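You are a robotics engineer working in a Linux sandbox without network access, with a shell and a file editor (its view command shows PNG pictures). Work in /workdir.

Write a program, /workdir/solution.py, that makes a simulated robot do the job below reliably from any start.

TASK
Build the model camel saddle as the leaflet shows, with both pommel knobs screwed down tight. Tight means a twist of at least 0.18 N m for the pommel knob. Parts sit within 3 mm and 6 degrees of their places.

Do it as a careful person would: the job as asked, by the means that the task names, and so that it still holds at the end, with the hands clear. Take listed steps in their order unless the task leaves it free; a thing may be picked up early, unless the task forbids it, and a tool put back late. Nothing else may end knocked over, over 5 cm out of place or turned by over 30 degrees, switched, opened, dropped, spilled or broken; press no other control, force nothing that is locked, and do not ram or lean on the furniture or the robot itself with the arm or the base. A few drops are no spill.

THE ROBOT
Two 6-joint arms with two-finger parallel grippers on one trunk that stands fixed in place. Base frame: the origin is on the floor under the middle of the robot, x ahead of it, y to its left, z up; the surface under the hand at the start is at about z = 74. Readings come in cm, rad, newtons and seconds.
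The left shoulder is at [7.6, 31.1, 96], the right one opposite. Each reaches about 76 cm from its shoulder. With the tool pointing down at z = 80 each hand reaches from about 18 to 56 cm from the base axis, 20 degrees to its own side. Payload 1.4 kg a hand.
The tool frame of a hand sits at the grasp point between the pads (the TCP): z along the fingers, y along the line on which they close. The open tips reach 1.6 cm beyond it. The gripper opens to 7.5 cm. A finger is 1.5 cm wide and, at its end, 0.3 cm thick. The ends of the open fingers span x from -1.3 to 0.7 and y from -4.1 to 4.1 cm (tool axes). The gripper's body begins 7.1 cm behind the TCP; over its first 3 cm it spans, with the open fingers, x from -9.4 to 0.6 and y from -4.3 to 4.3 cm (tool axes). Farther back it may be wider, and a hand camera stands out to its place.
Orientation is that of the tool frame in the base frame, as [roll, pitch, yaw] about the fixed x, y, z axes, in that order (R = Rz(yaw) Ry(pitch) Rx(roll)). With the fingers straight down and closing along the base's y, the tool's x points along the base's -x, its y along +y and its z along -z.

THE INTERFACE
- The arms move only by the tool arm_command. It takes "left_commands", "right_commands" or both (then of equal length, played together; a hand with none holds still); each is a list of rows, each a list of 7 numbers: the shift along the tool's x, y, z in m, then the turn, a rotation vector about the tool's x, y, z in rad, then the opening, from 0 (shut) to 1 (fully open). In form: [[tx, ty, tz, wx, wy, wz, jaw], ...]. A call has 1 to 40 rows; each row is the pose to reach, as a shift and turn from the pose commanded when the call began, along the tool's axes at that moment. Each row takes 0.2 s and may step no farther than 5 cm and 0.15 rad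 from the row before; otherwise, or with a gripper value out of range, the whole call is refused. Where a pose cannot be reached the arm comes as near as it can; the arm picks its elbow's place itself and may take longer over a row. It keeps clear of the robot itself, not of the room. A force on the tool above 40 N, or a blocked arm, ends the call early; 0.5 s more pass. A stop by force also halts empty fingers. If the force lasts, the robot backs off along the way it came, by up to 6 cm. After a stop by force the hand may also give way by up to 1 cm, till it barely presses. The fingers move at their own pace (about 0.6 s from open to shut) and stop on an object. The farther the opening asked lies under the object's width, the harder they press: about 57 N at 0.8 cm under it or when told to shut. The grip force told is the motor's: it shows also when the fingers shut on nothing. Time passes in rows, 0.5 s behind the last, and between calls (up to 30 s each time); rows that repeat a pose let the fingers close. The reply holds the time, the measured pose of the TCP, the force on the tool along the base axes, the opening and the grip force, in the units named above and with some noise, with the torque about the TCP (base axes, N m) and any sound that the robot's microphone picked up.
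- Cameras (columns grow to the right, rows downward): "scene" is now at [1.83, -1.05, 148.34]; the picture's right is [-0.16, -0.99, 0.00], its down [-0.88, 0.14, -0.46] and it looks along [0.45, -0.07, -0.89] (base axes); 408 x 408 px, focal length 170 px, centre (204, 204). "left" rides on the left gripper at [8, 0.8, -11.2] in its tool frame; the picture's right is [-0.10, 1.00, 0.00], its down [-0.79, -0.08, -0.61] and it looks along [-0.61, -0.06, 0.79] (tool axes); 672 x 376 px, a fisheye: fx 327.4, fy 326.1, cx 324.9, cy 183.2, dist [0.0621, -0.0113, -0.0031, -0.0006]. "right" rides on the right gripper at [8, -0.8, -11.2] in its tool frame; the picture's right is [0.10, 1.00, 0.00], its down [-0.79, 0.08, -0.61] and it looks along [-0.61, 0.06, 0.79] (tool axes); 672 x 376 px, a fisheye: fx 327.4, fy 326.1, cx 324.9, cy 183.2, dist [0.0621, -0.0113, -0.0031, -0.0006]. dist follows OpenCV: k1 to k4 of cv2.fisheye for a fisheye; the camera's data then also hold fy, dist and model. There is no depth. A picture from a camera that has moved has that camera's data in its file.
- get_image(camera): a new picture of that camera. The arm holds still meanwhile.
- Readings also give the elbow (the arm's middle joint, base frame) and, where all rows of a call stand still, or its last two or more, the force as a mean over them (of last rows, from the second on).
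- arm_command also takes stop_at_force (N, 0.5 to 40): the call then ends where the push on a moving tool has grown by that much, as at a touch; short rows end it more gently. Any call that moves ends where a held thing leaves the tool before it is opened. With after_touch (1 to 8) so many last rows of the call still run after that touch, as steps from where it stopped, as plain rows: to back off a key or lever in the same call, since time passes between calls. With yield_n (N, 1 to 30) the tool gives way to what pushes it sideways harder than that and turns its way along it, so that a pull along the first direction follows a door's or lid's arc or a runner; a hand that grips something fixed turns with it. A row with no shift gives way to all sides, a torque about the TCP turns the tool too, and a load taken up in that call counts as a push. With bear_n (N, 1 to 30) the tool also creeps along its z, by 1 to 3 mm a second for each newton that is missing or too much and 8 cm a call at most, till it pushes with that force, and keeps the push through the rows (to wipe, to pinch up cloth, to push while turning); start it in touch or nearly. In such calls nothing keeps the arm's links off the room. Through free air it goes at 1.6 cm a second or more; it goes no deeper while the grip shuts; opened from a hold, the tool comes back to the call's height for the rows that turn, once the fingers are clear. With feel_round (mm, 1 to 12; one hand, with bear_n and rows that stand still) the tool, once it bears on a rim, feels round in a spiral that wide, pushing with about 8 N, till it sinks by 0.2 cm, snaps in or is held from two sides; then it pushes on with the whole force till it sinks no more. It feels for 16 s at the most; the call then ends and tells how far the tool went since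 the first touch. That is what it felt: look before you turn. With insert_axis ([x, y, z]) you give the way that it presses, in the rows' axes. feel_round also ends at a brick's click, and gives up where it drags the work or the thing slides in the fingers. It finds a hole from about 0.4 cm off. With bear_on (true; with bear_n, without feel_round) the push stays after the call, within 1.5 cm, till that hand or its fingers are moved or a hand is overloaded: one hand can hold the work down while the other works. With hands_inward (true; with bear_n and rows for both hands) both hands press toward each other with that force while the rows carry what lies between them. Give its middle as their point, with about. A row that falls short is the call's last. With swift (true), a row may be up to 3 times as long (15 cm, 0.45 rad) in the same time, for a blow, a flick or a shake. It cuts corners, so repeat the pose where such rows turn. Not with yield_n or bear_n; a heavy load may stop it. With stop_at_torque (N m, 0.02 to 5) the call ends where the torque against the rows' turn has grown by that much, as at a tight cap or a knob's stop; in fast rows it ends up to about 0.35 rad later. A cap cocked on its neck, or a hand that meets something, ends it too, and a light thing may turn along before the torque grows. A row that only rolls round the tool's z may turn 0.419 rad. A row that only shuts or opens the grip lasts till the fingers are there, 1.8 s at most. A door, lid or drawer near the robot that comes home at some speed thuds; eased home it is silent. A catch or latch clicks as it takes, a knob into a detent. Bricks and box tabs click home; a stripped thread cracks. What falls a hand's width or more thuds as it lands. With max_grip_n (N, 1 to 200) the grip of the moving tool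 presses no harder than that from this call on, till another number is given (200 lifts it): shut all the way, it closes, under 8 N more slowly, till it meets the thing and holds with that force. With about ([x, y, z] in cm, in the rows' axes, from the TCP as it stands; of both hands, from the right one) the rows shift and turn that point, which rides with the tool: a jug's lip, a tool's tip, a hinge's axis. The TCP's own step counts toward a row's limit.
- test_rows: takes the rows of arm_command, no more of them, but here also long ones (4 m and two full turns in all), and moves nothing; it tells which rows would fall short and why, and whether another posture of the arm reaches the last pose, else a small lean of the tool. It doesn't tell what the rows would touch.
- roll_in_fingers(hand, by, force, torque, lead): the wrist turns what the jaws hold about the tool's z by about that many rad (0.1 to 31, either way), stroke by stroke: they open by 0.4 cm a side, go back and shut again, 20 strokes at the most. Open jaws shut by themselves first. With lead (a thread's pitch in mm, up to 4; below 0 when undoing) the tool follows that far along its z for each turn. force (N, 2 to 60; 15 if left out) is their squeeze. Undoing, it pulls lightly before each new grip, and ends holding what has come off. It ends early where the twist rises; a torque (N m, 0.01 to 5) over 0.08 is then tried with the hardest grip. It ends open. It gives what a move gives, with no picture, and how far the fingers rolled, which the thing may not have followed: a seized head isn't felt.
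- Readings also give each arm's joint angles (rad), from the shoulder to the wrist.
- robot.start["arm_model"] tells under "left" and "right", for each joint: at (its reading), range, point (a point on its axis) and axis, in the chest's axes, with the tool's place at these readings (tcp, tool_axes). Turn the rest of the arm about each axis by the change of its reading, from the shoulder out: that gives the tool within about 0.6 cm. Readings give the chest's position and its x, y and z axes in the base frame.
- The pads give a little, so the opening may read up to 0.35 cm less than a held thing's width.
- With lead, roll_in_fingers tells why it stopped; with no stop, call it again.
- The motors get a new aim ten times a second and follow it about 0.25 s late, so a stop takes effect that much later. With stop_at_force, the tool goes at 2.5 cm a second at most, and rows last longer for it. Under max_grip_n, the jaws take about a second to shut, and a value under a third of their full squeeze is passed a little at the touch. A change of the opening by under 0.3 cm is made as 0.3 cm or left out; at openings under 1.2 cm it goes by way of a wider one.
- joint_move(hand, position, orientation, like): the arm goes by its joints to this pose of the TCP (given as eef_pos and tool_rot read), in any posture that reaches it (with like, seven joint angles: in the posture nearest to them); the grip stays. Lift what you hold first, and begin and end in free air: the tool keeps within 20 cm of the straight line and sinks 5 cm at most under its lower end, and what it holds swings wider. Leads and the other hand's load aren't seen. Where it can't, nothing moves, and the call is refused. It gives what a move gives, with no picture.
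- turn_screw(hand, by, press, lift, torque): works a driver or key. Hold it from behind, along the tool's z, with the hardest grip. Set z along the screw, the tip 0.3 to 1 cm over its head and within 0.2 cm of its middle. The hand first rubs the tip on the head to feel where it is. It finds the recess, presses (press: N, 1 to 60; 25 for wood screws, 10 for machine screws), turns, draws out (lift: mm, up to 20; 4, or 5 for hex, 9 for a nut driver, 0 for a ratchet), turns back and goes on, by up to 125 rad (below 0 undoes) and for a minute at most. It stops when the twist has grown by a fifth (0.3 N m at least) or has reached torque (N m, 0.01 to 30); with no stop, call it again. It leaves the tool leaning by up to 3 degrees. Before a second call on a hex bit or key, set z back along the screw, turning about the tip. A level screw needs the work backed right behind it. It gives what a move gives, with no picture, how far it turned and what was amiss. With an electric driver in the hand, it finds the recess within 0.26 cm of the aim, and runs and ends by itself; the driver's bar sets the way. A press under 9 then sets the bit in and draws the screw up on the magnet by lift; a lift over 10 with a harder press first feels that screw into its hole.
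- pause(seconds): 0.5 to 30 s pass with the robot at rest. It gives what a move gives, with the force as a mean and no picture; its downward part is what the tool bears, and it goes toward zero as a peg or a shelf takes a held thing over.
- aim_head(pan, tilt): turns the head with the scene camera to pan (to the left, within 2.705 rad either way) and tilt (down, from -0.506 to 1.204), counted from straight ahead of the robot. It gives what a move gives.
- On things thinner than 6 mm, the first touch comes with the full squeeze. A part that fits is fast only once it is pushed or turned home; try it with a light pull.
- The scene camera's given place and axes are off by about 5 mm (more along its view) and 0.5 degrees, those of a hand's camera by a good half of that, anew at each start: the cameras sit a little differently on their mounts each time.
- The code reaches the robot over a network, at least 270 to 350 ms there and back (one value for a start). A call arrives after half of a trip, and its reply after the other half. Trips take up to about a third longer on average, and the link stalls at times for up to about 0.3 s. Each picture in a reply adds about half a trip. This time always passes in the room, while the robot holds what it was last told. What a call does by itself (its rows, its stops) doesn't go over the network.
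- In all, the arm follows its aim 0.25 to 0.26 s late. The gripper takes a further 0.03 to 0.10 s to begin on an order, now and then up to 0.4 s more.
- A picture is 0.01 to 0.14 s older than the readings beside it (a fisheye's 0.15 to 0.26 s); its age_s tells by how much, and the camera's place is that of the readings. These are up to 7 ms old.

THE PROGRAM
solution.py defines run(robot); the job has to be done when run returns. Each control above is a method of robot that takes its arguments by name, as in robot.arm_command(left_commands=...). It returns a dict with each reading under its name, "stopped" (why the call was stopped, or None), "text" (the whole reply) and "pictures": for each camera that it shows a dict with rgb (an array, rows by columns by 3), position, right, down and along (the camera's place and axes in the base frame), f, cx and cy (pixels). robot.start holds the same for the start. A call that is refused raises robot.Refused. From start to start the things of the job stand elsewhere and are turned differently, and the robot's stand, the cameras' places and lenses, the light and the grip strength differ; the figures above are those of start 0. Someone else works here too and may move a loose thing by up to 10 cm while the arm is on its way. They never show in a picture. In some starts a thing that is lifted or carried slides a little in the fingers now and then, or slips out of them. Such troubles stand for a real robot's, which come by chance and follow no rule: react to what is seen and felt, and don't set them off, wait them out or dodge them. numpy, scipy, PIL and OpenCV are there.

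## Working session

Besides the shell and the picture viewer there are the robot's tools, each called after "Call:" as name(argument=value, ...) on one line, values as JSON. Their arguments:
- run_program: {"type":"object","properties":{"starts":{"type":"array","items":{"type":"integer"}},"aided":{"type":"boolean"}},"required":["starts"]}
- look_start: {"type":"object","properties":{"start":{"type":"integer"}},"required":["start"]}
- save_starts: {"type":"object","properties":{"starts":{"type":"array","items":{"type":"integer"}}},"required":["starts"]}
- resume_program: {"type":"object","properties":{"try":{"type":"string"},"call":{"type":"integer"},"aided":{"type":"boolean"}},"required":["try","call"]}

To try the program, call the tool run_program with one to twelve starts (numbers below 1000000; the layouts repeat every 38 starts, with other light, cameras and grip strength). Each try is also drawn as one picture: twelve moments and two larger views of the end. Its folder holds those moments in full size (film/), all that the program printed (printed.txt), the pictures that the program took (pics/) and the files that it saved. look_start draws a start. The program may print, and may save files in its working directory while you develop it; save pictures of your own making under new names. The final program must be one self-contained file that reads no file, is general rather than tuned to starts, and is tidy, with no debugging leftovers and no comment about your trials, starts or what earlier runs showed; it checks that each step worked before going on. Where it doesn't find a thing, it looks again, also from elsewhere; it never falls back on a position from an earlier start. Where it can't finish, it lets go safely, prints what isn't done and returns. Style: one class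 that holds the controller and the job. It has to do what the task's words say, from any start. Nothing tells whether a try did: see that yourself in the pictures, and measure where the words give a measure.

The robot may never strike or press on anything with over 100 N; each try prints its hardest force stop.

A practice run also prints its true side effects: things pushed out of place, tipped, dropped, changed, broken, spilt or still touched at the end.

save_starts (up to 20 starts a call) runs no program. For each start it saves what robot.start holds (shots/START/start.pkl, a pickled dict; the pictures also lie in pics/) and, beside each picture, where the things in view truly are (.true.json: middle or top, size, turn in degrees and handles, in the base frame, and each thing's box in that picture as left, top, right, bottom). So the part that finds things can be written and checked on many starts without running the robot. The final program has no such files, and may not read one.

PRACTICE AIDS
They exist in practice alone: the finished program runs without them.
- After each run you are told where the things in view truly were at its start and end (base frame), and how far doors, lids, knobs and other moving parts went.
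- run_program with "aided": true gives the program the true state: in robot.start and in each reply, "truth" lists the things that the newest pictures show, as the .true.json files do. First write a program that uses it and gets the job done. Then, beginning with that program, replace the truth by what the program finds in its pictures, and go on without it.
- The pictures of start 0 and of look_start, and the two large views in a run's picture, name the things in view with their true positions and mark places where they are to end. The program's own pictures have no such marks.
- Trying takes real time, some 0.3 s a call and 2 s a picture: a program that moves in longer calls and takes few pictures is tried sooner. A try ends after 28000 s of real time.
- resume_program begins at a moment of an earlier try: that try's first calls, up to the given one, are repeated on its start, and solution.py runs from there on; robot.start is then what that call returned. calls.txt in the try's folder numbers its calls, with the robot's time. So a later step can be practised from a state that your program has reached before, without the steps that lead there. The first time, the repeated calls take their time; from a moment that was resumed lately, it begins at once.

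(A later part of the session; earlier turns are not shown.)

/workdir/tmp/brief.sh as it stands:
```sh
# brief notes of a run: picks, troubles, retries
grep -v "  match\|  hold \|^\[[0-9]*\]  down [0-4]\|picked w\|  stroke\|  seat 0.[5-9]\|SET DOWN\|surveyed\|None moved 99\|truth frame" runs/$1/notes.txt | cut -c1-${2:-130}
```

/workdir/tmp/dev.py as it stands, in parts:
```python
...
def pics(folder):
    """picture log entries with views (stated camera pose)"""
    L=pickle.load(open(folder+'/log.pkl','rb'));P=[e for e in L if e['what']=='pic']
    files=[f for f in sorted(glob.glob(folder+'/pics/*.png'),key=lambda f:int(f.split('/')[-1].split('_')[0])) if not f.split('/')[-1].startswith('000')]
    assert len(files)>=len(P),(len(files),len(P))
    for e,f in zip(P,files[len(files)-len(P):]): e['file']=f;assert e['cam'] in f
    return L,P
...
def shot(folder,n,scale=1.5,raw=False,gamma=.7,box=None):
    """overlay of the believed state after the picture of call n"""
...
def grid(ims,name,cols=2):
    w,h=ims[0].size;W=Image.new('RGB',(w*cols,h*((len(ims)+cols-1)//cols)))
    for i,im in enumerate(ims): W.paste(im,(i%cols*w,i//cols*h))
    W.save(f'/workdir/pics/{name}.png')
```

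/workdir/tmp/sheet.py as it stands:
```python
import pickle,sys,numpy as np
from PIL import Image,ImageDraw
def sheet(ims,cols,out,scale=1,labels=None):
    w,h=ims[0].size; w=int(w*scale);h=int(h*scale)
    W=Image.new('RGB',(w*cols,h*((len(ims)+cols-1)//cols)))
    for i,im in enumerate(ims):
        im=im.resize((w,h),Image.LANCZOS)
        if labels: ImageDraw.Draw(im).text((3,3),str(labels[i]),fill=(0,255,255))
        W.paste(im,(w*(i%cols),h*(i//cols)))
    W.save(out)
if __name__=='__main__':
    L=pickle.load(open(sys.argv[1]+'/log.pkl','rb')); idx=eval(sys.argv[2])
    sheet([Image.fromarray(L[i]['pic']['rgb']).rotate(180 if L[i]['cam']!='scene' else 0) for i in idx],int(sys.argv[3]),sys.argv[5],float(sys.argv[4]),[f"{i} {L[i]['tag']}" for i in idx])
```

Call:
run_program(starts=[504,535,549,553,557,561,563,564,565,566,567,568], aided=true)

```text
start 504: the program ran to its end; ended at 1910 s after 924 calls; force stops 0; side effects: none; picture: runs/036_start504/film.png
truly, at the start (base frame, cm): saddle frame middle [33.7, -2.3, 75.2], turned -173.0 degrees; saddle arch middle [45.1, 20.4, 83.3], turned -66.0 degrees; side lattice middle [53.0, -19.7, 78.7], turned -97.0 degrees; pommel collar middle [37.5, 34.4, 75.5], turned -153.0 degrees; saddle arch middle [47.7, 14.5, 83.3], turned -66.0 degrees; side lattice middle [58.9, -20.4, 78.7], turned -97.0 degrees; pommel collar middle [23.7, 16.3, 75.5], turned 58.0 degrees; saddle seat middle [37.6, -23.5, 75.3], turned -29.0 degrees; pommel knob middle [38.8, -35.6, 75.5], turned 38.0 degrees; pommel knob middle [65.6, -40.5, 75.5], turned 77.0 degrees; arch rack middle [46.4, 17.5, 75.3], turned -66.0 degrees; lattice rack middle [56.0, -20.0, 75.3], turned -97.0 degrees; leaflet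 middle [76.0, 6.0, 87.3], turned -88.0 degrees
truly, at the end (base frame, cm): saddle frame middle [28.8, 0.7, 75.2], turned -90.0 degrees; saddle arch middle [28.8, 9.5, 83.2], turned -90.0 degrees; side lattice middle [22.8, 0.7, 78.6], turned -90.0 degrees; pommel collar middle [28.8, -8.1, 88.9], turned 140.0 degrees; saddle arch middle [28.8, -8.1, 83.2], turned -90.0 degrees; side lattice middle [34.8, 0.6, 78.6], turned -90.0 degrees; pommel collar middle [28.7, 9.5, 88.9], turned -100.0 degrees; saddle seat middle [28.7, 0.7, 87.5], turned 91.0 degrees; pommel knob middle [28.8, -8.1, 91.9], turned -152.0 degrees; pommel knob middle [28.8, 9.5, 91.9], turned -64.0 degrees
The saddle is built and both knobs are tight.

start 535: the program ran to its end; ended at 1894 s after 921 calls; force stops 0; side effects: none; picture: runs/036_start535/film.png
truly, at the start (base frame, cm): saddle frame middle [33.5, -0.8, 75.2], turned 2.0 degrees; saddle arch middle [47.8, 22.3, 83.3], turned -98.0 degrees; side lattice middle [47.2, -21.7, 78.7], turned -80.0 degrees; pommel collar middle [31.9, 33.3, 75.5], turned 143.0 degrees; saddle arch middle [47.0, 16.0, 83.3], turned -98.0 degrees; side lattice middle [53.1, -20.6, 78.7], turned -80.0 degrees; pommel collar middle [39.5, 34.7, 75.5], turned -151.0 degrees; saddle seat middle [24.7, -24.2, 75.3], turned -122.0 degrees; pommel knob middle [35.1, -39.1, 75.5], turned -45.0 degrees; pommel knob middle [38.6, -30.4, 75.5], turned 58.0 degrees; arch rack middle [47.4, 19.2, 75.3], turned -98.0 degrees; lattice rack middle [50.2, -21.2, 75.3], turned -80.0 degrees; leaflet middle [70.2, 8.5, 87.3], turned -96.0 degrees
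truly, at the end (base frame, cm): saddle frame middle [33.8, 0.5, 75.2], turned 75.0 degrees; saddle arch middle [36.1, 9.0, 83.2], turned -106.0 degrees; side lattice middle [28.0, 2.1, 78.6], turned -106.0 degrees; pommel collar middle [36.0, 9.0, 88.9], turned -135.0 degrees; saddle arch middle [31.5, -7.9, 83.2], turned -105.0 degrees; side lattice middle [39.5, -1.1, 78.6], turned -105.0 degrees; pommel collar middle [31.5, -7.9, 88.9], turned 126.0 degrees; saddle seat middle [33.7, 0.6, 87.5], turned -105.0 degrees; pommel knob middle [36.1, 9.0, 91.9], turned -101.0 degrees; pommel knob middle [31.5, -7.9, 91.9], turned -159.0 degrees
The saddle is built and both knobs are tight.

start 549: the program ran to its end; ended at 2155 s after 1048 calls; force stops 0; side effects: none; picture: runs/036_start549/film.png
truly, at the start (base frame, cm): saddle frame middle [38.9, 14.1, 75.2], turned 27.0 degrees; saddle arch middle [45.0, 43.2, 83.3], turned -96.0 degrees; side lattice middle [48.0, -9.5, 78.7], turned -90.0 degrees; pommel collar middle [30.8, 43.1, 75.5], turned 110.0 degrees; saddle arch middle [44.3, 36.9, 83.3], turned -96.0 degrees; side lattice middle [54.0, -9.5, 78.7], turned -90.0 degrees; pommel collar middle [22.1, 45.3, 75.5], turned 69.0 degrees; saddle seat middle [29.3, -16.2, 75.3], turned -102.0 degrees; pommel knob middle [39.7, -7.4, 75.5], turned 160.0 degrees; pommel knob middle [59.8, -10.6, 75.5], turned 153.0 degrees; arch rack middle [44.6, 40.1, 75.3], turned -96.0 degrees; lattice rack middle [51.0, -9.5, 75.3], turned -90.0 degrees
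truly, at the end (base frame, cm): saddle frame middle [28.7, 14.8, 75.2], turned -94.0 degrees; saddle arch middle [29.2, 23.5, 83.2], turned 86.0 degrees; side lattice middle [22.7, 15.2, 78.6], turned -94.0 degrees; pommel collar middle [29.2, 23.5, 88.9], turned -5.0 degrees; saddle arch middle [28.1, 6.0, 83.2], turned 86.0 degrees; side lattice middle [34.7, 14.3, 78.6], turned -94.0 degrees; saddle seat middle [28.7, 14.8, 87.5], turned -93.0 degrees; pommel knob middle [28.1, 6.0, 91.9], turned 168.0 degrees; pommel knob middle [29.2, 23.5, 91.9], turned -79.0 degrees; arch rack middle [44.6, 40.1, 75.3], turned -96.0 degrees
The saddle is built and both knobs are tight.

start 553: the program ran to its end; ended at 1881 s after 941 calls; force stops 0; side effects: none; picture: runs/036_start553/film.png
truly, at the start (base frame, cm): saddle frame middle [42.1, 20.3, 75.2], turned 155.0 degrees; saddle arch middle [37.1, 50.8, 83.3], turned -82.0 degrees; side lattice middle [48.7, -5.5, 78.7], turned -99.0 degrees; pommel collar middle [22.0, 27.6, 75.5], turned 42.0 degrees; saddle arch middle [38.0, 44.5, 83.3], turned -82.0 degrees; side lattice middle [54.6, -6.5, 78.7], turned -99.0 degrees; pommel collar middle [22.1, 9.4, 75.5], turned 80.0 degrees; saddle seat middle [36.4, -9.7, 75.3], turned -98.0 degrees; pommel knob middle [46.6, -20.3, 75.5], turned -126.0 degrees; pommel knob middle [55.8, -27.7, 75.5], turned -174.0 degrees; arch rack middle [37.6, 47.7, 75.3], turned -82.0 degrees; leaflet middle [69.0, 25.5, 87.3], turned -88.0 degrees; lattice rack middle [51.6, -6.0, 75.3], turned -99.0 degrees
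truly, at the end (base frame, cm): saddle frame middle [28.4, -9.1, 75.2], turned 89.0 degrees; saddle arch middle [28.6, -0.4, 83.2], turned 88.0 degrees; side lattice middle [22.4, -9.0, 78.6], turned -91.0 degrees; pommel collar middle [28.6, -0.5, 88.9], turned -94.0 degrees; saddle arch middle [28.2, -18.0, 83.2], turned -92.0 degrees; side lattice middle [34.4, -9.3, 78.6], turned -91.0 degrees; pommel collar middle [28.1, -18.0, 88.9], turned 103.0 degrees; saddle seat middle [28.4, -9.2, 87.6], turned -91.0 degrees; pommel knob middle [28.2, -18.0, 91.9], turned -22.0 degrees; pommel knob middle [33.0, 7.4, 75.5], turned -121.0 degrees; arch rack middle [37.6, 47.7, 75.3], turned -82.0 degrees
trouble: the fingers missed the knob
trouble: the fingers missed the knob
trouble: the fingers missed the knob
trouble: the fingers missed the knob
trouble: the fingers missed the knob
trouble: the fingers missed the knob
trouble: the fingers missed the knob
trouble: the fingers missed the knob
trouble: the fingers missed the knob
not done: tighten the knob

start 557: the program ran to its end; ended at 2531 s after 1309 calls; force stops 0; side effects: none; picture: runs/036_start557/film.png
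truly, at the start (base frame, cm): saddle frame middle [43.7, 5.5, 75.2], turned -1.0 degrees; saddle arch middle [35.3, 32.6, 83.3], turned -56.0 degrees; side lattice middle [47.4, -14.5, 78.7], turned -105.0 degrees; pommel collar middle [36.3, 49.8, 75.5], turned 80.0 degrees; saddle arch middle [38.8, 27.3, 83.3], turned -56.0 degrees; side lattice middle [53.2, -16.1, 78.7], turned -105.0 degrees; pommel collar middle [23.7, 27.8, 75.5], turned 47.0 degrees; saddle seat middle [22.8, 3.9, 75.3], turned 83.0 degrees; pommel knob middle [37.6, -29.3, 75.5], turned -19.0 degrees; pommel knob middle [46.9, -34.9, 75.5], turned 81.0 degrees; arch rack middle [37.0, 30.0, 75.3], turned -56.0 degrees; lattice rack middle [50.3, -15.3, 75.3], turned -105.0 degrees
truly, at the end (base frame, cm): saddle frame middle [29.1, -26.8, 75.2], turned 89.0 degrees; saddle arch middle [29.3, -18.1, 83.2], turned -91.0 degrees; side lattice middle [23.1, -26.7, 78.6], turned -91.0 degrees; pommel collar middle [29.3, -18.1, 88.9], turned -53.0 degrees; saddle arch middle [29.0, -35.6, 83.2], turned -91.0 degrees; side lattice middle [35.1, -27.0, 78.6], turned -91.0 degrees; pommel collar middle [29.0, -35.6, 88.9], turned -137.0 degrees; saddle seat middle [29.1, -26.9, 87.5], turned 89.0 degrees; pommel knob middle [29.0, -35.6, 91.9], turned 42.0 degrees; pommel knob middle [29.3, -18.1, 91.9], turned -156.0 degrees; arch rack middle [37.1, 29.9, 75.3], turned -57.0 degrees
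trouble: the arm was stopped: stopped in row 6 (left hand): the held thing left the tool; the commanded pose is now the measured one
trouble: the frame cannot be brought to its site
trouble: the arm was stopped: stopped in row 5 (right hand): the held thing left the tool; the commanded pose is now the measured one
trouble: the collar is not where it was
trouble: the arm was stopped: stopped in row 6 (left hand): the held thing left the tool; the commanded pose is now the measured one
trouble: the arm was stopped: stopped in row 6 (left hand): the held thing left the tool; the commanded pose is now the measured one
The saddle is built and both knobs are tight.

start 561: the program ran to its end; ended at 1704 s after 846 calls; force stops 0; side effects: none; picture: runs/036_start561/film.png
truly, at the start (base frame, cm): saddle frame middle [36.2, 8.1, 75.2], turned 91.0 degrees; saddle arch middle [41.5, 36.4, 83.3], turned -73.0 degrees; side lattice middle [40.8, -16.5, 78.7], turned -121.0 degrees; pommel collar middle [27.3, 38.3, 75.5], turned -146.0 degrees; saddle arch middle [43.3, 30.3, 83.3], turned -73.0 degrees; side lattice middle [46.0, -19.6, 78.7], turned -121.0 degrees; pommel collar middle [50.8, 3.2, 75.5], turned 103.0 degrees; saddle seat middle [25.9, -17.6, 75.3], turned 119.0 degrees; pommel knob middle [37.5, -41.1, 75.5], turned 103.0 degrees; pommel knob middle [59.1, -33.4, 75.5], turned 75.0 degrees; arch rack middle [42.4, 33.4, 75.3], turned -73.0 degrees; lattice rack middle [43.4, -18.1, 75.3], turned -121.0 degrees; leaflet middle [68.9, 3.4, 87.3], turned -85.0 degrees
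truly, at the end (base frame, cm): saddle frame middle [28.7, 9.0, 75.2], turned 90.0 degrees; saddle arch middle [28.7, 17.8, 83.2], turned -90.0 degrees; side lattice middle [22.7, 9.0, 78.6], turned -90.0 degrees; pommel collar middle [28.7, 17.8, 88.9], turned 106.0 degrees; saddle arch middle [28.7, 0.2, 83.2], turned -90.0 degrees; side lattice middle [34.7, 9.0, 78.6], turned -90.0 degrees; pommel collar middle [28.7, 0.3, 88.9], turned 147.0 degrees; saddle seat middle [28.7, 9.1, 87.5], turned 90.0 degrees; pommel knob middle [28.7, 0.2, 91.9], turned -80.0 degrees; pommel knob middle [28.7, 17.8, 91.9], turned -121.0 degrees; arch rack middle [42.4, 33.4, 75.3], turned -73.0 degrees
The saddle is built and both knobs are tight.

start 563: the program ran to its end; ended at 2488 s after 1352 calls; force stops 0; side effects: none; picture: runs/036_start563/film.png
truly, at the start (base frame, cm): saddle frame middle [51.6, 8.5, 75.2], turned 1.0 degrees; saddle arch middle [41.0, 32.2, 83.3], turned -85.0 degrees; side lattice middle [58.3, -21.3, 78.7], turned -113.0 degrees; pommel collar middle [64.0, 29.8, 75.5], turned -158.0 degrees; saddle arch middle [41.6, 25.8, 83.3], turned -85.0 degrees; side lattice middle [63.8, -23.6, 78.7], turned -113.0 degrees; pommel collar middle [29.5, 7.6, 75.5], turned 115.0 degrees; saddle seat middle [37.0, -34.8, 75.3], turned -59.0 degrees; pommel knob middle [41.4, -5.0, 75.5], turned 157.0 degrees; pommel knob middle [36.0, -20.3, 75.5], turned 78.0 degrees; arch rack middle [41.3, 29.0, 75.3], turned -85.0 degrees; lattice rack middle [61.0, -22.4, 75.3], turned -113.0 degrees
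truly, at the end (base frame, cm): saddle frame middle [33.1, -9.3, 75.2], turned -97.0 degrees; saddle arch middle [32.1, -18.0, 83.2], turned -97.0 degrees; side lattice middle [27.2, -8.6, 78.6], turned -97.0 degrees; pommel collar middle [34.2, -0.7, 88.9], turned 104.0 degrees; saddle arch middle [34.2, -0.6, 83.2], turned -97.0 degrees; side lattice middle [39.1, -10.1, 78.6], turned -97.0 degrees; pommel collar middle [32.1, -18.1, 88.9], turned 147.0 degrees; saddle seat middle [33.2, -9.3, 87.5], turned 84.0 degrees; pommel knob middle [32.1, -18.0, 91.9], turned -115.0 degrees; pommel knob middle [34.2, -0.6, 91.9], turned -149.0 degrees
trouble: the arch does not go in
trouble: the arch does not go in
The saddle is built and both knobs are tight.

start 564: the program ran to its end; ended at 1903 s after 935 calls; force stops 0; side effects: none; picture: runs/036_start564/film.png
truly, at the start (base frame, cm): saddle frame middle [48.4, 6.1, 75.2], turned 0.0 degrees; saddle arch middle [53.3, 30.0, 83.3], turned -96.0 degrees; side lattice middle [59.5, -17.0, 78.7], turned -86.0 degrees; pommel collar middle [35.2, 18.2, 75.5], turned -51.0 degrees; saddle arch middle [52.6, 23.6, 83.3], turned -96.0 degrees; side lattice middle [65.5, -16.5, 78.7], turned -86.0 degrees; pommel collar middle [52.5, 48.7, 75.5], turned -62.0 degrees; saddle seat middle [49.4, -21.6, 75.3], turned -88.0 degrees; pommel knob middle [38.2, -5.3, 75.5], turned 91.0 degrees; pommel knob middle [42.5, -11.1, 75.5], turned 21.0 degrees; arch rack middle [53.0, 26.8, 75.3], turned -96.0 degrees
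truly, at the end (base frame, cm): saddle frame middle [34.0, 11.0, 75.2], turned -96.0 degrees; saddle arch middle [34.8, 19.7, 83.2], turned -96.0 degrees; side lattice middle [28.0, 11.5, 78.6], turned 84.0 degrees; saddle arch middle [33.2, 2.2, 83.2], turned -96.0 degrees; side lattice middle [40.0, 10.3, 78.6], turned -96.0 degrees; pommel collar middle [33.2, 2.2, 88.9], turned -157.0 degrees; saddle seat middle [34.0, 10.9, 87.5], turned -95.0 degrees; pommel knob middle [34.8, 19.7, 91.9], turned -82.0 degrees; pommel knob middle [33.2, 2.2, 91.9], turned -20.0 degrees
trouble: the arm was stopped: a pose is out of reach
The saddle is built and both knobs are tight.

start 565: the program ran to its end; ended at 1878 s after 884 calls; force stops 0; side effects: none; picture: runs/036_start565/film.png
truly, at the start (base frame, cm): saddle frame middle [46.4, 6.9, 75.2], turned -23.0 degrees; saddle arch middle [49.0, 36.9, 83.3], turned -115.0 degrees; side lattice middle [50.9, -20.6, 78.7], turned -98.0 degrees; pommel collar middle [21.9, 23.3, 75.5], turned 1.0 degrees; saddle arch middle [46.4, 31.1, 83.3], turned -115.0 degrees; side lattice middle [56.8, -21.4, 78.7], turned -98.0 degrees; pommel collar middle [33.2, 31.7, 75.5], turned 173.0 degrees; saddle seat middle [39.4, -20.0, 75.3], turned 78.0 degrees; pommel knob middle [71.5, -29.0, 75.5], turned -150.0 degrees; pommel knob middle [55.9, -34.1, 75.5], turned 85.0 degrees; arch rack middle [47.7, 34.0, 75.3], turned -115.0 degrees; lattice rack middle [53.9, -21.0, 75.3], turned -98.0 degrees; leaflet middle [74.2, 9.5, 87.3], turned -95.0 degrees
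truly, at the end (base frame, cm): saddle frame middle [28.4, 1.6, 75.2], turned -98.0 degrees; saddle arch middle [29.5, 10.3, 83.2], turned 82.0 degrees; side lattice middle [22.4, 2.4, 78.6], turned -98.0 degrees; pommel collar middle [27.2, -7.1, 88.9], turned -8.0 degrees; saddle arch middle [27.2, -7.1, 83.1], turned 82.0 degrees; side lattice middle [34.4, 0.7, 78.6], turned -98.0 degrees; pommel collar middle [29.5, 10.3, 88.9], turned 75.0 degrees; saddle seat middle [28.4, 1.6, 87.5], turned 82.0 degrees; pommel knob middle [29.5, 10.3, 91.9], turned 28.0 degrees; pommel knob middle [27.2, -7.1, 91.9], turned -113.0 degrees
trouble: the knob is not where it was
The saddle is built and both knobs are tight.

start 566: the program ran to its end; ended at 1954 s after 918 calls; force stops 0; side effects: none; picture: runs/036_start566/film.png
truly, at the start (base frame, cm): saddle frame middle [45.7, 12.2, 75.2], turned -118.0 degrees; saddle arch middle [40.0, 38.2, 83.3], turned -93.0 degrees; side lattice middle [36.2, -15.3, 78.7], turned -88.0 degrees; pommel collar middle [47.1, 48.4, 75.5], turned -90.0 degrees; saddle arch middle [39.6, 31.8, 83.3], turned -93.0 degrees; side lattice middle [42.2, -15.0, 78.7], turned -88.0 degrees; pommel collar middle [26.0, 7.8, 75.5], turned 158.0 degrees; saddle seat middle [23.3, -16.2, 75.3], turned -102.0 degrees; pommel knob middle [60.7, -21.8, 75.5], turned 101.0 degrees; pommel knob middle [49.7, -27.3, 75.5], turned -93.0 degrees; lattice rack middle [39.2, -15.2, 75.3], turned -88.0 degrees; arch rack middle [39.8, 35.0, 75.3], turned -93.0 degrees; leaflet middle [71.8, 13.7, 87.3], turned -92.0 degrees
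truly, at the end (base frame, cm): saddle frame middle [28.7, 10.8, 75.2], turned 87.0 degrees; saddle arch middle [28.3, 2.1, 83.2], turned 87.0 degrees; side lattice middle [34.7, 10.4, 78.6], turned -93.0 degrees; pommel collar middle [29.1, 19.6, 88.9], turned -157.0 degrees; saddle arch middle [29.1, 19.6, 83.2], turned 87.0 degrees; side lattice middle [22.8, 11.0, 78.6], turned -93.0 degrees; pommel collar middle [28.4, 2.0, 88.9], turned 177.0 degrees; saddle seat middle [28.7, 10.8, 87.5], turned -92.0 degrees; pommel knob middle [29.1, 19.6, 91.9], turned -91.0 degrees; pommel knob middle [28.3, 2.1, 91.9], turned 60.0 degrees; arch rack middle [39.8, 35.0, 75.3], turned -93.0 degrees
The saddle is built and both knobs are tight.

start 567: the program ran to its end; ended at 1869 s after 904 calls; force stops 0; side effects: none; picture: runs/036_start567/film.png
truly, at the start (base frame, cm): saddle frame middle [29.9, 18.2, 75.2], turned 53.0 degrees; saddle arch middle [41.4, 46.5, 83.3], turned -69.0 degrees; side lattice middle [47.1, -8.6, 78.7], turned -72.0 degrees; pommel collar middle [24.6, 37.2, 75.5], turned -172.0 degrees; saddle arch middle [43.7, 40.6, 83.3], turned -69.0 degrees; side lattice middle [52.8, -6.7, 78.7], turned -72.0 degrees; pommel collar middle [47.6, 17.7, 75.5], turned 178.0 degrees; saddle seat middle [27.3, -13.6, 75.3], turned -94.0 degrees; pommel knob middle [45.8, -32.0, 75.5], turned 19.0 degrees; pommel knob middle [57.1, -21.9, 75.5], turned 153.0 degrees; arch rack middle [42.5, 43.6, 75.3], turned -69.0 degrees; lattice rack middle [50.0, -7.6, 75.3], turned -72.0 degrees; leaflet middle [72.1, 11.9, 87.3], turned -89.0 degrees
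truly, at the end (base frame, cm): saddle frame middle [29.7, 18.6, 75.2], turned 50.0 degrees; saddle arch middle [35.3, 25.4, 83.2], turned -130.0 degrees; side lattice middle [25.1, 22.5, 78.6], turned -130.0 degrees; pommel collar middle [24.0, 11.9, 88.9], turned 31.0 degrees; saddle arch middle [24.1, 11.9, 83.2], turned -130.0 degrees; side lattice middle [34.3, 14.7, 78.6], turned 50.0 degrees; pommel collar middle [35.3, 25.4, 88.9], turned -107.0 degrees; saddle seat middle [29.7, 18.7, 87.5], turned 50.0 degrees; pommel knob middle [24.1, 11.9, 91.9], turned 163.0 degrees; pommel knob middle [35.3, 25.4, 91.9], turned -144.0 degrees; arch rack middle [42.5, 43.6, 75.3], turned -69.0 degrees
The saddle is built and both knobs are tight.

start 568: the program ran to its end; ended at 2267 s after 1063 calls; force stops 0; side effects: none; picture: runs/036_start568/film.png
truly, at the start (base frame, cm): saddle frame middle [50.3, 9.3, 75.2], turned -87.0 degrees; saddle arch middle [40.5, 33.5, 83.3], turned -94.0 degrees; side lattice middle [47.5, -14.2, 78.7], turned -94.0 degrees; pommel collar middle [23.0, 38.2, 75.5], turned 8.0 degrees; saddle arch middle [40.1, 27.1, 83.3], turned -94.0 degrees; side lattice middle [53.5, -14.6, 78.7], turned -94.0 degrees; pommel collar middle [26.2, 12.0, 75.5], turned -45.0 degrees; saddle seat middle [31.2, -24.7, 75.3], turned 59.0 degrees; pommel knob middle [66.5, -10.3, 75.5], turned -159.0 degrees; pommel knob middle [69.7, -27.3, 75.5], turned -40.0 degrees; arch rack middle [40.3, 30.3, 75.3], turned -94.0 degrees
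truly, at the end (base frame, cm): saddle frame middle [34.2, 3.4, 75.2], turned -117.0 degrees; saddle arch middle [38.2, 11.3, 83.2], turned 62.0 degrees; side lattice middle [28.9, 6.2, 78.6], turned -118.0 degrees; pommel collar middle [38.2, 11.3, 88.9], turned 5.0 degrees; saddle arch middle [30.2, -4.3, 83.2], turned -117.0 degrees; side lattice middle [39.6, 0.7, 78.6], turned -118.0 degrees; pommel collar middle [30.2, -4.4, 88.9], turned -50.0 degrees; saddle seat middle [34.2, 3.5, 87.5], turned 63.0 degrees; pommel knob middle [38.2, 11.3, 91.9], turned 52.0 degrees; pommel knob middle [30.2, -4.3, 91.9], turned 91.0 degrees; arch rack middle [40.3, 30.3, 75.3], turned -94.0 degrees
trouble: the collar is not where it was
trouble: not found: collar
trouble: the collar is not where it was
trouble: the knob is not where it was
The saddle is built and both knobs are tight.
```

```bash
cd /workdir; n=$(grep "PICK . knob" runs/036_start553/notes.txt | tail -1 | sed 's/^\[\([0-9]*\)\].*/\1/'); awk -F'[][]' -v n=$n '$2>=n+14 && $2<=n+110' runs/036_start553/notes.txt | cut -c1-175 | head -60; echo; bash tmp/brief.sh 036_start557 150 | head -50
```

```text
[688]   match r cam [-0.   0.   0.   0.1  0.   0. ] knob:0.79/0.74n53d0.0 0.0s
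[690]   match r cam [-0.  0.  0.  0.  0.  0.] knob:0.80/0.74n53d0.0 0.0s
[692]   match r cam [-0.  0. -0.  0.  0.  0.] knob:0.80/0.75n53d0.0 0.0s
[694]   match r cam [-0.  0.  0.  0.  0.  0.] knob:0.81/0.78n53d0.0 0.0s
[694]  down 3 more; miss [-0.14 -0.02 -0.21] [ 0.24  0.29 -0.  ] 
[697]   hold knob 0.78 0.74 n30 c0 [-0.01  0.03  0.01  0.    0.02  0.  ] true-believed [ 0.1  -0.16 -0.03] yaw 0.0 tilt 2/0.6
[697]  picked w 3.22 error [ 0.49  0.65 -0.12 -2.73  1.09  1.39]
[701]   match r cam [-0.1  0.1 -0.   0.2 -0.1  0.2] frame:0.69/0.64n738d0.2 0.2s
[701]   hold knob 0.61 0.56 n20 c0 [-0.01  0.02 -0.    0.    0.01  0.  ] true-believed [ 0.01  0.07 -0.13] yaw 0.0 tilt 1/0.2
[703]   match r cam [-0.  -0.1 -0.  -0.2  0.1  0.1] frame:0.79/0.76n640d0.0 0.2s
[703]   hold knob 0.69 0.65 n20 c0 [-0.01  0.02 -0.    0.    0.02  0.  ] true-believed [-0.1   0.09 -0.14] yaw 0.0 tilt 1/0.3
[705]   match r cam [ 0.  -0.  -0.  -0.1 -0.1  0. ] frame:0.79/0.76n596d0.0 0.1s
[705]   hold knob 0.72 0.69 n20 c0 [-0.01  0.02 -0.    0.    0.02  0.  ] true-believed [-0.02  0.04 -0.1 ] yaw 0.0 tilt 1/0.2
[707]   match r cam [-0.   0.   0.   0.1 -0.  -0.1] frame:0.78/0.75n599d0.0 0.1s
[707]   hold knob 0.69 0.66 n20 c0 [-0.01  0.02 -0.    0.    0.01  0.  ] true-believed [-0.03  0.07 -0.14] yaw 0.0 tilt 1/0.2
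[709]   match r cam [ 0.   0.  -0.   0.1 -0.   0. ] frame:0.77/0.72n602d0.0 0.1s
[709]   hold knob 0.69 0.67 n20 c0 [-0.01  0.02  0.   -0.    0.02  0.  ] true-believed [-0.1   0.01 -0.11] yaw 0.0 tilt 1/0.3
[711]   match r cam [-0.   0.   0.  -0.1  0.  -0. ] frame:0.77/0.74n626d0.1 0.1s
[711]   hold knob 0.64 0.61 n20 c0 [-0.    0.02  0.   -0.   -0.    0.  ] true-believed [-0.06  0.03 -0.08] yaw 0.0 tilt 1/0.1
[713]   match r cam [-0.  -0.   0.  -0.1  0.   0. ] frame:0.78/0.75n646d0.0 0.1s
[713]  down 1 more; miss [ 0.01  0.09 -0.09] [0.18 0.   0.21] true-believed [-0.05  0.02 -0.13] yaw 0.0 tilt 2/0.2
[717]   pull True stayed 0.56 lifted 0.54 n41 rise 0.83 [0.9, 0.9, 16.4, 17.3]
[728]   stroke [ 4.12 -0.03] idle [ 0.03  0.02 14.  ] lag 0.1
[730]   send right 1 miss [ 0.09  0.02 -0.06  0.17 -0.11 -0.06] F [0.7, 0.9, -0.5] w 5.72 {'heard': 'thud'}
[734]   match r cam [-0.  0. -0. -0.  0.  0.] frame:0.75/0.73n686d0.0 0.2s
[736]   match r cam [ 0. -0.  0.  0. -0. -0.] frame:0.76/0.73n682d0.0 0.1s
[736]  down 0 more; miss [-0.01 -0.07  0.  ] [ 0.01 -0.07  0.22] 
[737] TROUBLE shut_on:1541 < screw:1780 < insert:1624 < insert:2155 < deliver:1663
[741]   match r cam [-0. -0.  0. -0.  0. -0.]  0.0s
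[746] found frame [29.  -8.2] None moved 0.5 err 1.1
[746] surveyed
[750]   match l cam [-0.1  0.   0.1 -0.5  0.  -0.3] frame:0.73/0.73n450d0.4 icerack:0.80/0.73n120d0.2 0.2s
[752]   match l cam [ 0.1 -0.   0.  -0.  -0.1  0.1] frame:0.72/0.72n364d0.0 icerack:0.76/0.65n132d0.0 0.1s
[754]   match l cam [ 0.  0.  0.  0. -0. -0.] frame:0.74/0.73n371d0.0 icerack:0.76/0.66n135d0.0 0.1s
[756]   match l cam [-0.  0. -0. -0. -0. -0.] frame:0.73/0.73n389d0.0 icerack:0.76/0.66n138d0.0 0.1s
[758]   match l cam [-0.1  0.   0.  -0.   0.1 -0. ] frame:0.73/0.73n384d0.1 icerack:0.76/0.64n139d0.0 0.1s
[760]   match l cam [ 0. -0.  0. -0.  0.  0.] frame:0.76/0.74n378d0.0 icerack:0.76/0.65n141d0.0 0.1s
[762]   match l cam [-0.   0.   0.  -0.   0.  -0.1] frame:0.76/0.73n377d0.0 icerack:0.75/0.62n141d0.0 0.1s
[762]  down 1 more; miss [ 0.07  0.05 -0.07] [ 0.02 -0.13  0.2 ] 
[763] TROUBLE shut_on:1541 < screw_on:1789
[768]   match l cam [-0.  -0.  -0.1 -0.   0.   0. ] icerack:0.78/0.66n123d0.1 0.0s
[772] found frame [29.  -8.2] None moved 0.5 err 1.1
[772] surveyed
[776]   match l cam [ 0.1 -0.   0.  -0.1 -0.1 -0.1] frame:0.75/0.75n444d0.4 icerack:0.78/0.66n120d0.0 0.2s
[778]   match l cam [ 0.   0.   0.1 -0.  -0.   0. ] frame:0.73/0.72n349d0.0 icerack:0.76/0.63n132d0.0 0.1s
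[780]   match l cam [-0.   0.1  0.  -0.   0.  -0.1] frame:0.72/0.72n356d0.1 icerack:0.75/0.62n134d0.1 0.1s
[782]   match l cam [-0. -0.  0. -0.  0.  0.] frame:0.74/0.74n397d0.0 icerack:0.77/0.64n137d0.0 0.1s

[13] calib l [-0.04  0.   -0.47] err [ 1.1  0.5  0.2  1.8  3.5 -3.5]
[23] calib r [ 0.06 -0.19 -0.29] err [-0.2 -0.2 -0.6  1.4 -1.7  1. ]
[32] found knob [ 47.3 -35. ] right moved 99 err 0.4
[32] found knob [ 38.  -29.4] right moved 99 err 0.4
[36] found collar [36.2 49.8] left moved 99 err 0.1
[52] found collar [23.7 27.7] right moved 99 err 0.1
[52] PICK l frame [44.  6.] at [0. 6.] pitch 0 yaw 0 cost 1.2
[75] TROUBLE send:990 < send:2077 < travel:1456 < set_down:1568 < set_down:2152 < put_away:1688 < deliver:1658
[78] found frame [38.5  5.5] left moved 4.4 err 0.1
[106]  down 6 more; miss [-0.13 -0.06  0.42] [ 0.03  0.49 -0.02] 
[117] found seat [23.8  4.5] None moved 1.3 err 0.9
[144] found seat [25.   4.3] None moved 1.6 err 0.9
[144] TROUBLE 
[145] PICK r knob [ 38. -29.] at [0. 0.] pitch 0 yaw 0 cost 0.4
[148] found frame [40.7  5.9] right moved 1.8 err 0.1
[168] PICK r frame [41.  6.] at [0. 6.] pitch 0 yaw 180 cost 1.3
[194] PICK r side lattice [ 48. -14.] at [-1.5  0. ] pitch 10 yaw 0 cost 0.4
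[231] PICK r side lattice [ 53. -16.] at [-1.5  0. ] pitch 10 yaw 0 cost 0.5
[282] INSERT tries 2 true-believed [-0.12 -0.12  0.02] yaw 0.1 tilt 2/0.2
[282] PICK l arch [35. 33.] at [0. 0.] pitch 30 yaw 180 cost 0.8
[324] PICK r arch [39. 27.] at [0. 0.] pitch 55 yaw -55 cost 6.8
[378]   hold* arch 0.84 0.80 n116 c3 [-0.5   0.73  0.02  2.92  2.2  -3.57] true-believed [-0.01 -0.03  0.04] yaw 0.5 tilt 1/0.8
[432]   hold* arch 0.80 0.77 n120 c3 [-0.69  0.84  0.1   3.57  2.99 -1.63] true-believed [ 0.08  0.13 -0.08] yaw -0.3 tilt 0/0.5
[436] INSERT tries 5 true-believed [-0.03 -0.19 -0.07] yaw -0.9 tilt 0/0.3
[436] PICK r arch [39. 27.] at [0. 0.] pitch 55 yaw -55 cost 6.8
[458] TROUBLE send:990 < send:2077 < travel:1456 < approach:1490 < insert:1616 < insert:2155 < put_away:1682 < deliver:1658
[460] PICK l arch [39. 27.] at [0. 0.] pitch 15 yaw 180 cost 0.6
[482]   hold* arch 0.49 0.41 n213 c19 [ 0.25 -0.01 -2.56 -0.11 -0.77 -1.  ] true-believed [-0.56 -1.4   1.17] yaw -1.9 tilt 0/1.1
[489] PICK r arch [37.  4.] at [0. 0.] pitch 15 yaw -150 cost 0.9
[530] PICK r seat [25.  4.] at [-3.  0.] pitch 0 yaw 0 cost 0.8
[567] PICK l collar [36. 50.] at [0. 0.] pitch 30 yaw 45 cost 1.8
[574] TROUBLE look:1172 < approach:1503 < reach_round:1531 < pick:1546 < pick:2118 < fetch:1961
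[582] found collar [26.6 49.9] left moved 9.8 err 0.1
[582] PICK l collar [27. 50.] at [0. 0.] pitch 30 yaw 68 cost 1.9
[604] TROUBLE send:990 < send:2077 < travel:1456 < approach:1490 < insert:1616 < insert:2155 < deliver:1663
[610] found collar [35.6 44.1] left moved 3.0 err 2.2
[610] PICK l collar [36. 44.] at [-0.8  0. ] pitch 53 yaw 0 cost 3.6
[613] found collar [35.5 44.4] left moved 0.0 err 2.0
[627] TROUBLE send:990 < send:2077 < travel:1456 < set_down:1568 < set_down:2152 < put_away:1688 < deliver:1658
[629] found collar [37.3 51.4] left moved 0.9 err 0.8
[629] PICK r collar [24. 28.] at [0. 0.] pitch 45 yaw 90 cost 2.3
[741] INSERT tries 5 true-believed [ 0.06 -0.3   0.2 ] yaw 0.0 tilt 1/0.2
[741] PICK l collar [37. 51.] at [0. 0.] pitch 30 yaw 45 cost 1.9
[745] found collar [36.9 51.1] left moved 0.0 err 0.3
[758]   hold* collar 0.83 0.82 n44 c9 [-0.06 -0.07 -1.74 -0.   -0.    0.  ] true-believed [-0.17  0.04 -0.12] yaw 0.0 tilt 180/0.4
[778] PICK r knob [ 44. -28.] at [0. 0.] pitch 0 yaw 23 cost 0.0
[1029] PICK r knob [ 47. -35.] at [0. 0.] pitch 0 yaw 0 cost 0.0
[1048]   hold* knob 0.83 0.79 n29 c1 [-0.2   0.01  0.12  0.02 -0.   -0.  ] true-believed [ 0.08 -0.   -0.11] yaw 0.0 tilt 1/0.1
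```

```bash
cd /workdir && cat tmp/kn.py; grep -h "pull " runs/03[0-6]_*/notes.txt | cut -c1-110; python3 - <<'E'
exec(open('tmp/dev.py').read())
d='runs/036_start553';L,P=pics(d)
for e in L:
    if 708<=e['n']<=731:
        if e['what']=='pic': print(e['n'],[(t['name'][7:],t['centre'],t['tilt']) for t in e['truth'] if t['name'][7:] in('knob','collar','arch') and t['centre'][1]>-5])
        if e['what']=='send': print('   ',e['n'],e['read'][:3,3],(e['aim']-e['read'])[:3,3],e['force'])
grid([shot(d,713,2,box=(200,130,520,376)),shot(d,716,2,box=(200,130,520,376)),shot(d,713,2,raw=True,box=(200,130,520,376)),shot(d,716,2,raw=True,box=(200,130,520,376))],'a553')
E
```

```text
exec(open('/workdir/tmp/dev.py').read())
import sys
O=[]
for F in sorted(glob.glob('/workdir/runs/'+sys.argv[1])):
    L=pickle.load(open(F+'/log.pkl','rb'))
    for i,e in enumerate(L):
        if e['what']=='down' and e['err']:
            pre=[x for x in L[:i] if 'things' in x][-1]; A=[a for a in pre['arms'] if a['load'] is not None][0]
            th=pre['things'][A['load']]
            if th['kind']!='knob': continue
            sd=[x for x in L[i:i+10] if x['what']=='send'][0]
            z=(th['T'][2,3]+(sd['read']-A['read'])[2,3])-TABLE-KNOB_SEAT
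            O.append((round(z,2),round(sd['force'][2]),F[-3:]))
print(' '.join(f'{a}/{b}' for a,b,c in sorted(O)), sorted(O)[-3:])
[688]   pull False stayed 0.75 lifted 0.53 n99 rise 0.76 [0.9, 0.9, 16.4, 18.1]
[708]   pull False stayed 0.71 lifted 0.60 n99 rise 0.70 [0.9, 0.9, 16.4, 18.0]
[389]   pull True stayed 0.57 lifted 0.72 n80 rise 0.64 [0.9, 0.9, 17.0, 0.0]
[672]   pull False stayed 0.82 lifted 0.62 n93 rise 0.85 [0.9, 0.9, 16.4, 17.8]
[688]   pull False stayed 0.82 lifted 0.79 n97 rise 0.35 [0.9, 0.9, 16.4, 17.3]
[706]   pull False stayed 0.81 lifted 0.73 n92 rise 0.61 [0.9, 0.9, 16.4, 17.6]
[724]   pull False stayed 0.80 lifted 0.29 n93 rise 0.87 [0.9, 0.9, 16.4, 18.2]
[741]   pull True stayed 0.61 lifted 0.71 n96 rise 0.49 [0.9, 0.9, 16.4, 17.0]
[566]   pull False stayed 0.66 lifted 0.65 n97 rise 0.29 [0.9, 1.1, 0.0, 17.2]
[694]   pull False stayed 0.73 lifted 0.25 n89 rise 0.82 [0.9, 0.9, 16.4, 18.1]
[711]   pull False stayed 0.76 lifted 0.61 n98 rise 0.74 [0.9, 0.9, 16.4, 18.0]
[728]   pull False stayed 0.75 lifted 0.23 n95 rise 0.92 [0.9, 0.9, 16.4, 18.2]
[745]   pull False stayed 0.76 lifted 0.66 n97 rise 0.64 [0.9, 0.9, 16.4, 17.9]
[763]   pull True stayed 0.71 lifted 0.74 n98 rise 0.34 [0.9, 0.9, 16.4, 17.0]
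[653]   pull False stayed 0.69 lifted 0.56 n48 rise 0.74 [0.9, 0.9, 18.1, 16.4]
[672]   pull False stayed 0.81 lifted 0.26 n94 rise 0.96 [0.9, 0.9, 16.4, 18.0]
[722]   pull False stayed 0.79 lifted 0.48 n90 rise 0.88 [0.9, 0.9, 16.4, 18.2]
[717]   pull True stayed 0.56 lifted 0.54 n41 rise 0.83 [0.9, 0.9, 16.4, 17.3]
[670]   pull False stayed 0.76 lifted 0.46 n77 rise 0.87 [0.9, 0.9, 16.4, 18.1]
    708 [28.96 -1.11 93.83] [-0.03  0.02 -0.13] [1.2, -1.7, -0.4]
709 [('arch', [28.6, -0.4, 83.2], 0), ('collar', [28.6, -0.4, 88.9], 0), ('knob', [28.4, -0.5, 93.3], 1)]
    710 [29.27 -0.84 93.69] [-0.05  0.08 -0.08] [-0.8, -1.3, -0.1]
711 [('arch', [28.6, -0.4, 83.2], 0), ('collar', [28.6, -0.4, 88.9], 0), ('knob', [28.6, -0.2, 93.2], 1)]
    712 [29.28 -0.96 93.66] [ 0.01 -0.06  0.27] [-0.1, 0.5, -1.9]
713 [('arch', [28.6, -0.4, 83.2], 0), ('collar', [28.6, -0.4, 88.9], 0), ('knob', [28.6, -0.3, 93.1], 2)]
    714 [29.43 -0.84 93.44] [-0.14 -0.25 -1.12] [-0.8, 1.0, 4.8]
    715 [29.45 -0.88 94.27] [-0.03 -0.02  0.35] [0.3, 0.2, 0.5]
716 [('arch', [28.6, -0.4, 83.2], 0), ('collar', [28.6, -0.4, 88.9], 0), ('knob', [28.8, -0.2, 93.8], 2)]
    717 [29.46 -0.78 93.47] [-0.07 -0.   -0.19] [0.0, 0.5, 2.0]
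    718 [29.57 -0.96 93.53] [-0.36 -0.05 -1.2 ] [-0.8, -0.7, 3.2]
    719 [29.57 -1.16 93.63] [-0.26  0.17 -1.27] [-1.0, -0.5, 5.6]
    720 [29.43 -1.29 93.68] [-0.12  0.3  -1.37] [0.0, 0.2, 4.3]
    721 [29.27 -1.39 93.72] [ 0.02  0.39 -1.32] [-1.6, -0.7, 2.5]
    722 [29.06 -1.46 93.72] [ 0.2   0.44 -1.38] [0.1, 0.1, 6.3]
    723 [28.84 -1.3  93.73] [ 0.47  0.35 -1.  ] [-0.7, 0.4, 3.7]
    724 [28.79 -1.04 93.65] [ 0.47  0.06 -0.91] [0.9, 0.5, 5.3]
    725 [28.81 -0.84 93.57] [ 0.41 -0.16 -0.82] [-0.4, 0.6, 5.4]
    726 [28.97 -0.69 93.5 ] [ 0.22 -0.34 -0.73] [0.7, -0.3, 3.3]
    727 [29.08 -0.63 93.38] [ 0.01 -0.35 -0.59] [-0.1, 0.7, 5.0]
    728 [29.12 -0.61 93.36] [-0.04 -0.38 -0.57] [1.1, 0.8, 3.9]
    729 [29.1  -0.58 93.37] [ 0.02 -0.09 -0.44] [-0.7, -1.0, 1.2]
    730 [29.19 -0.56 93.31] [-0.1  -0.08 -0.27] [0.7, 0.9, -0.5]
```

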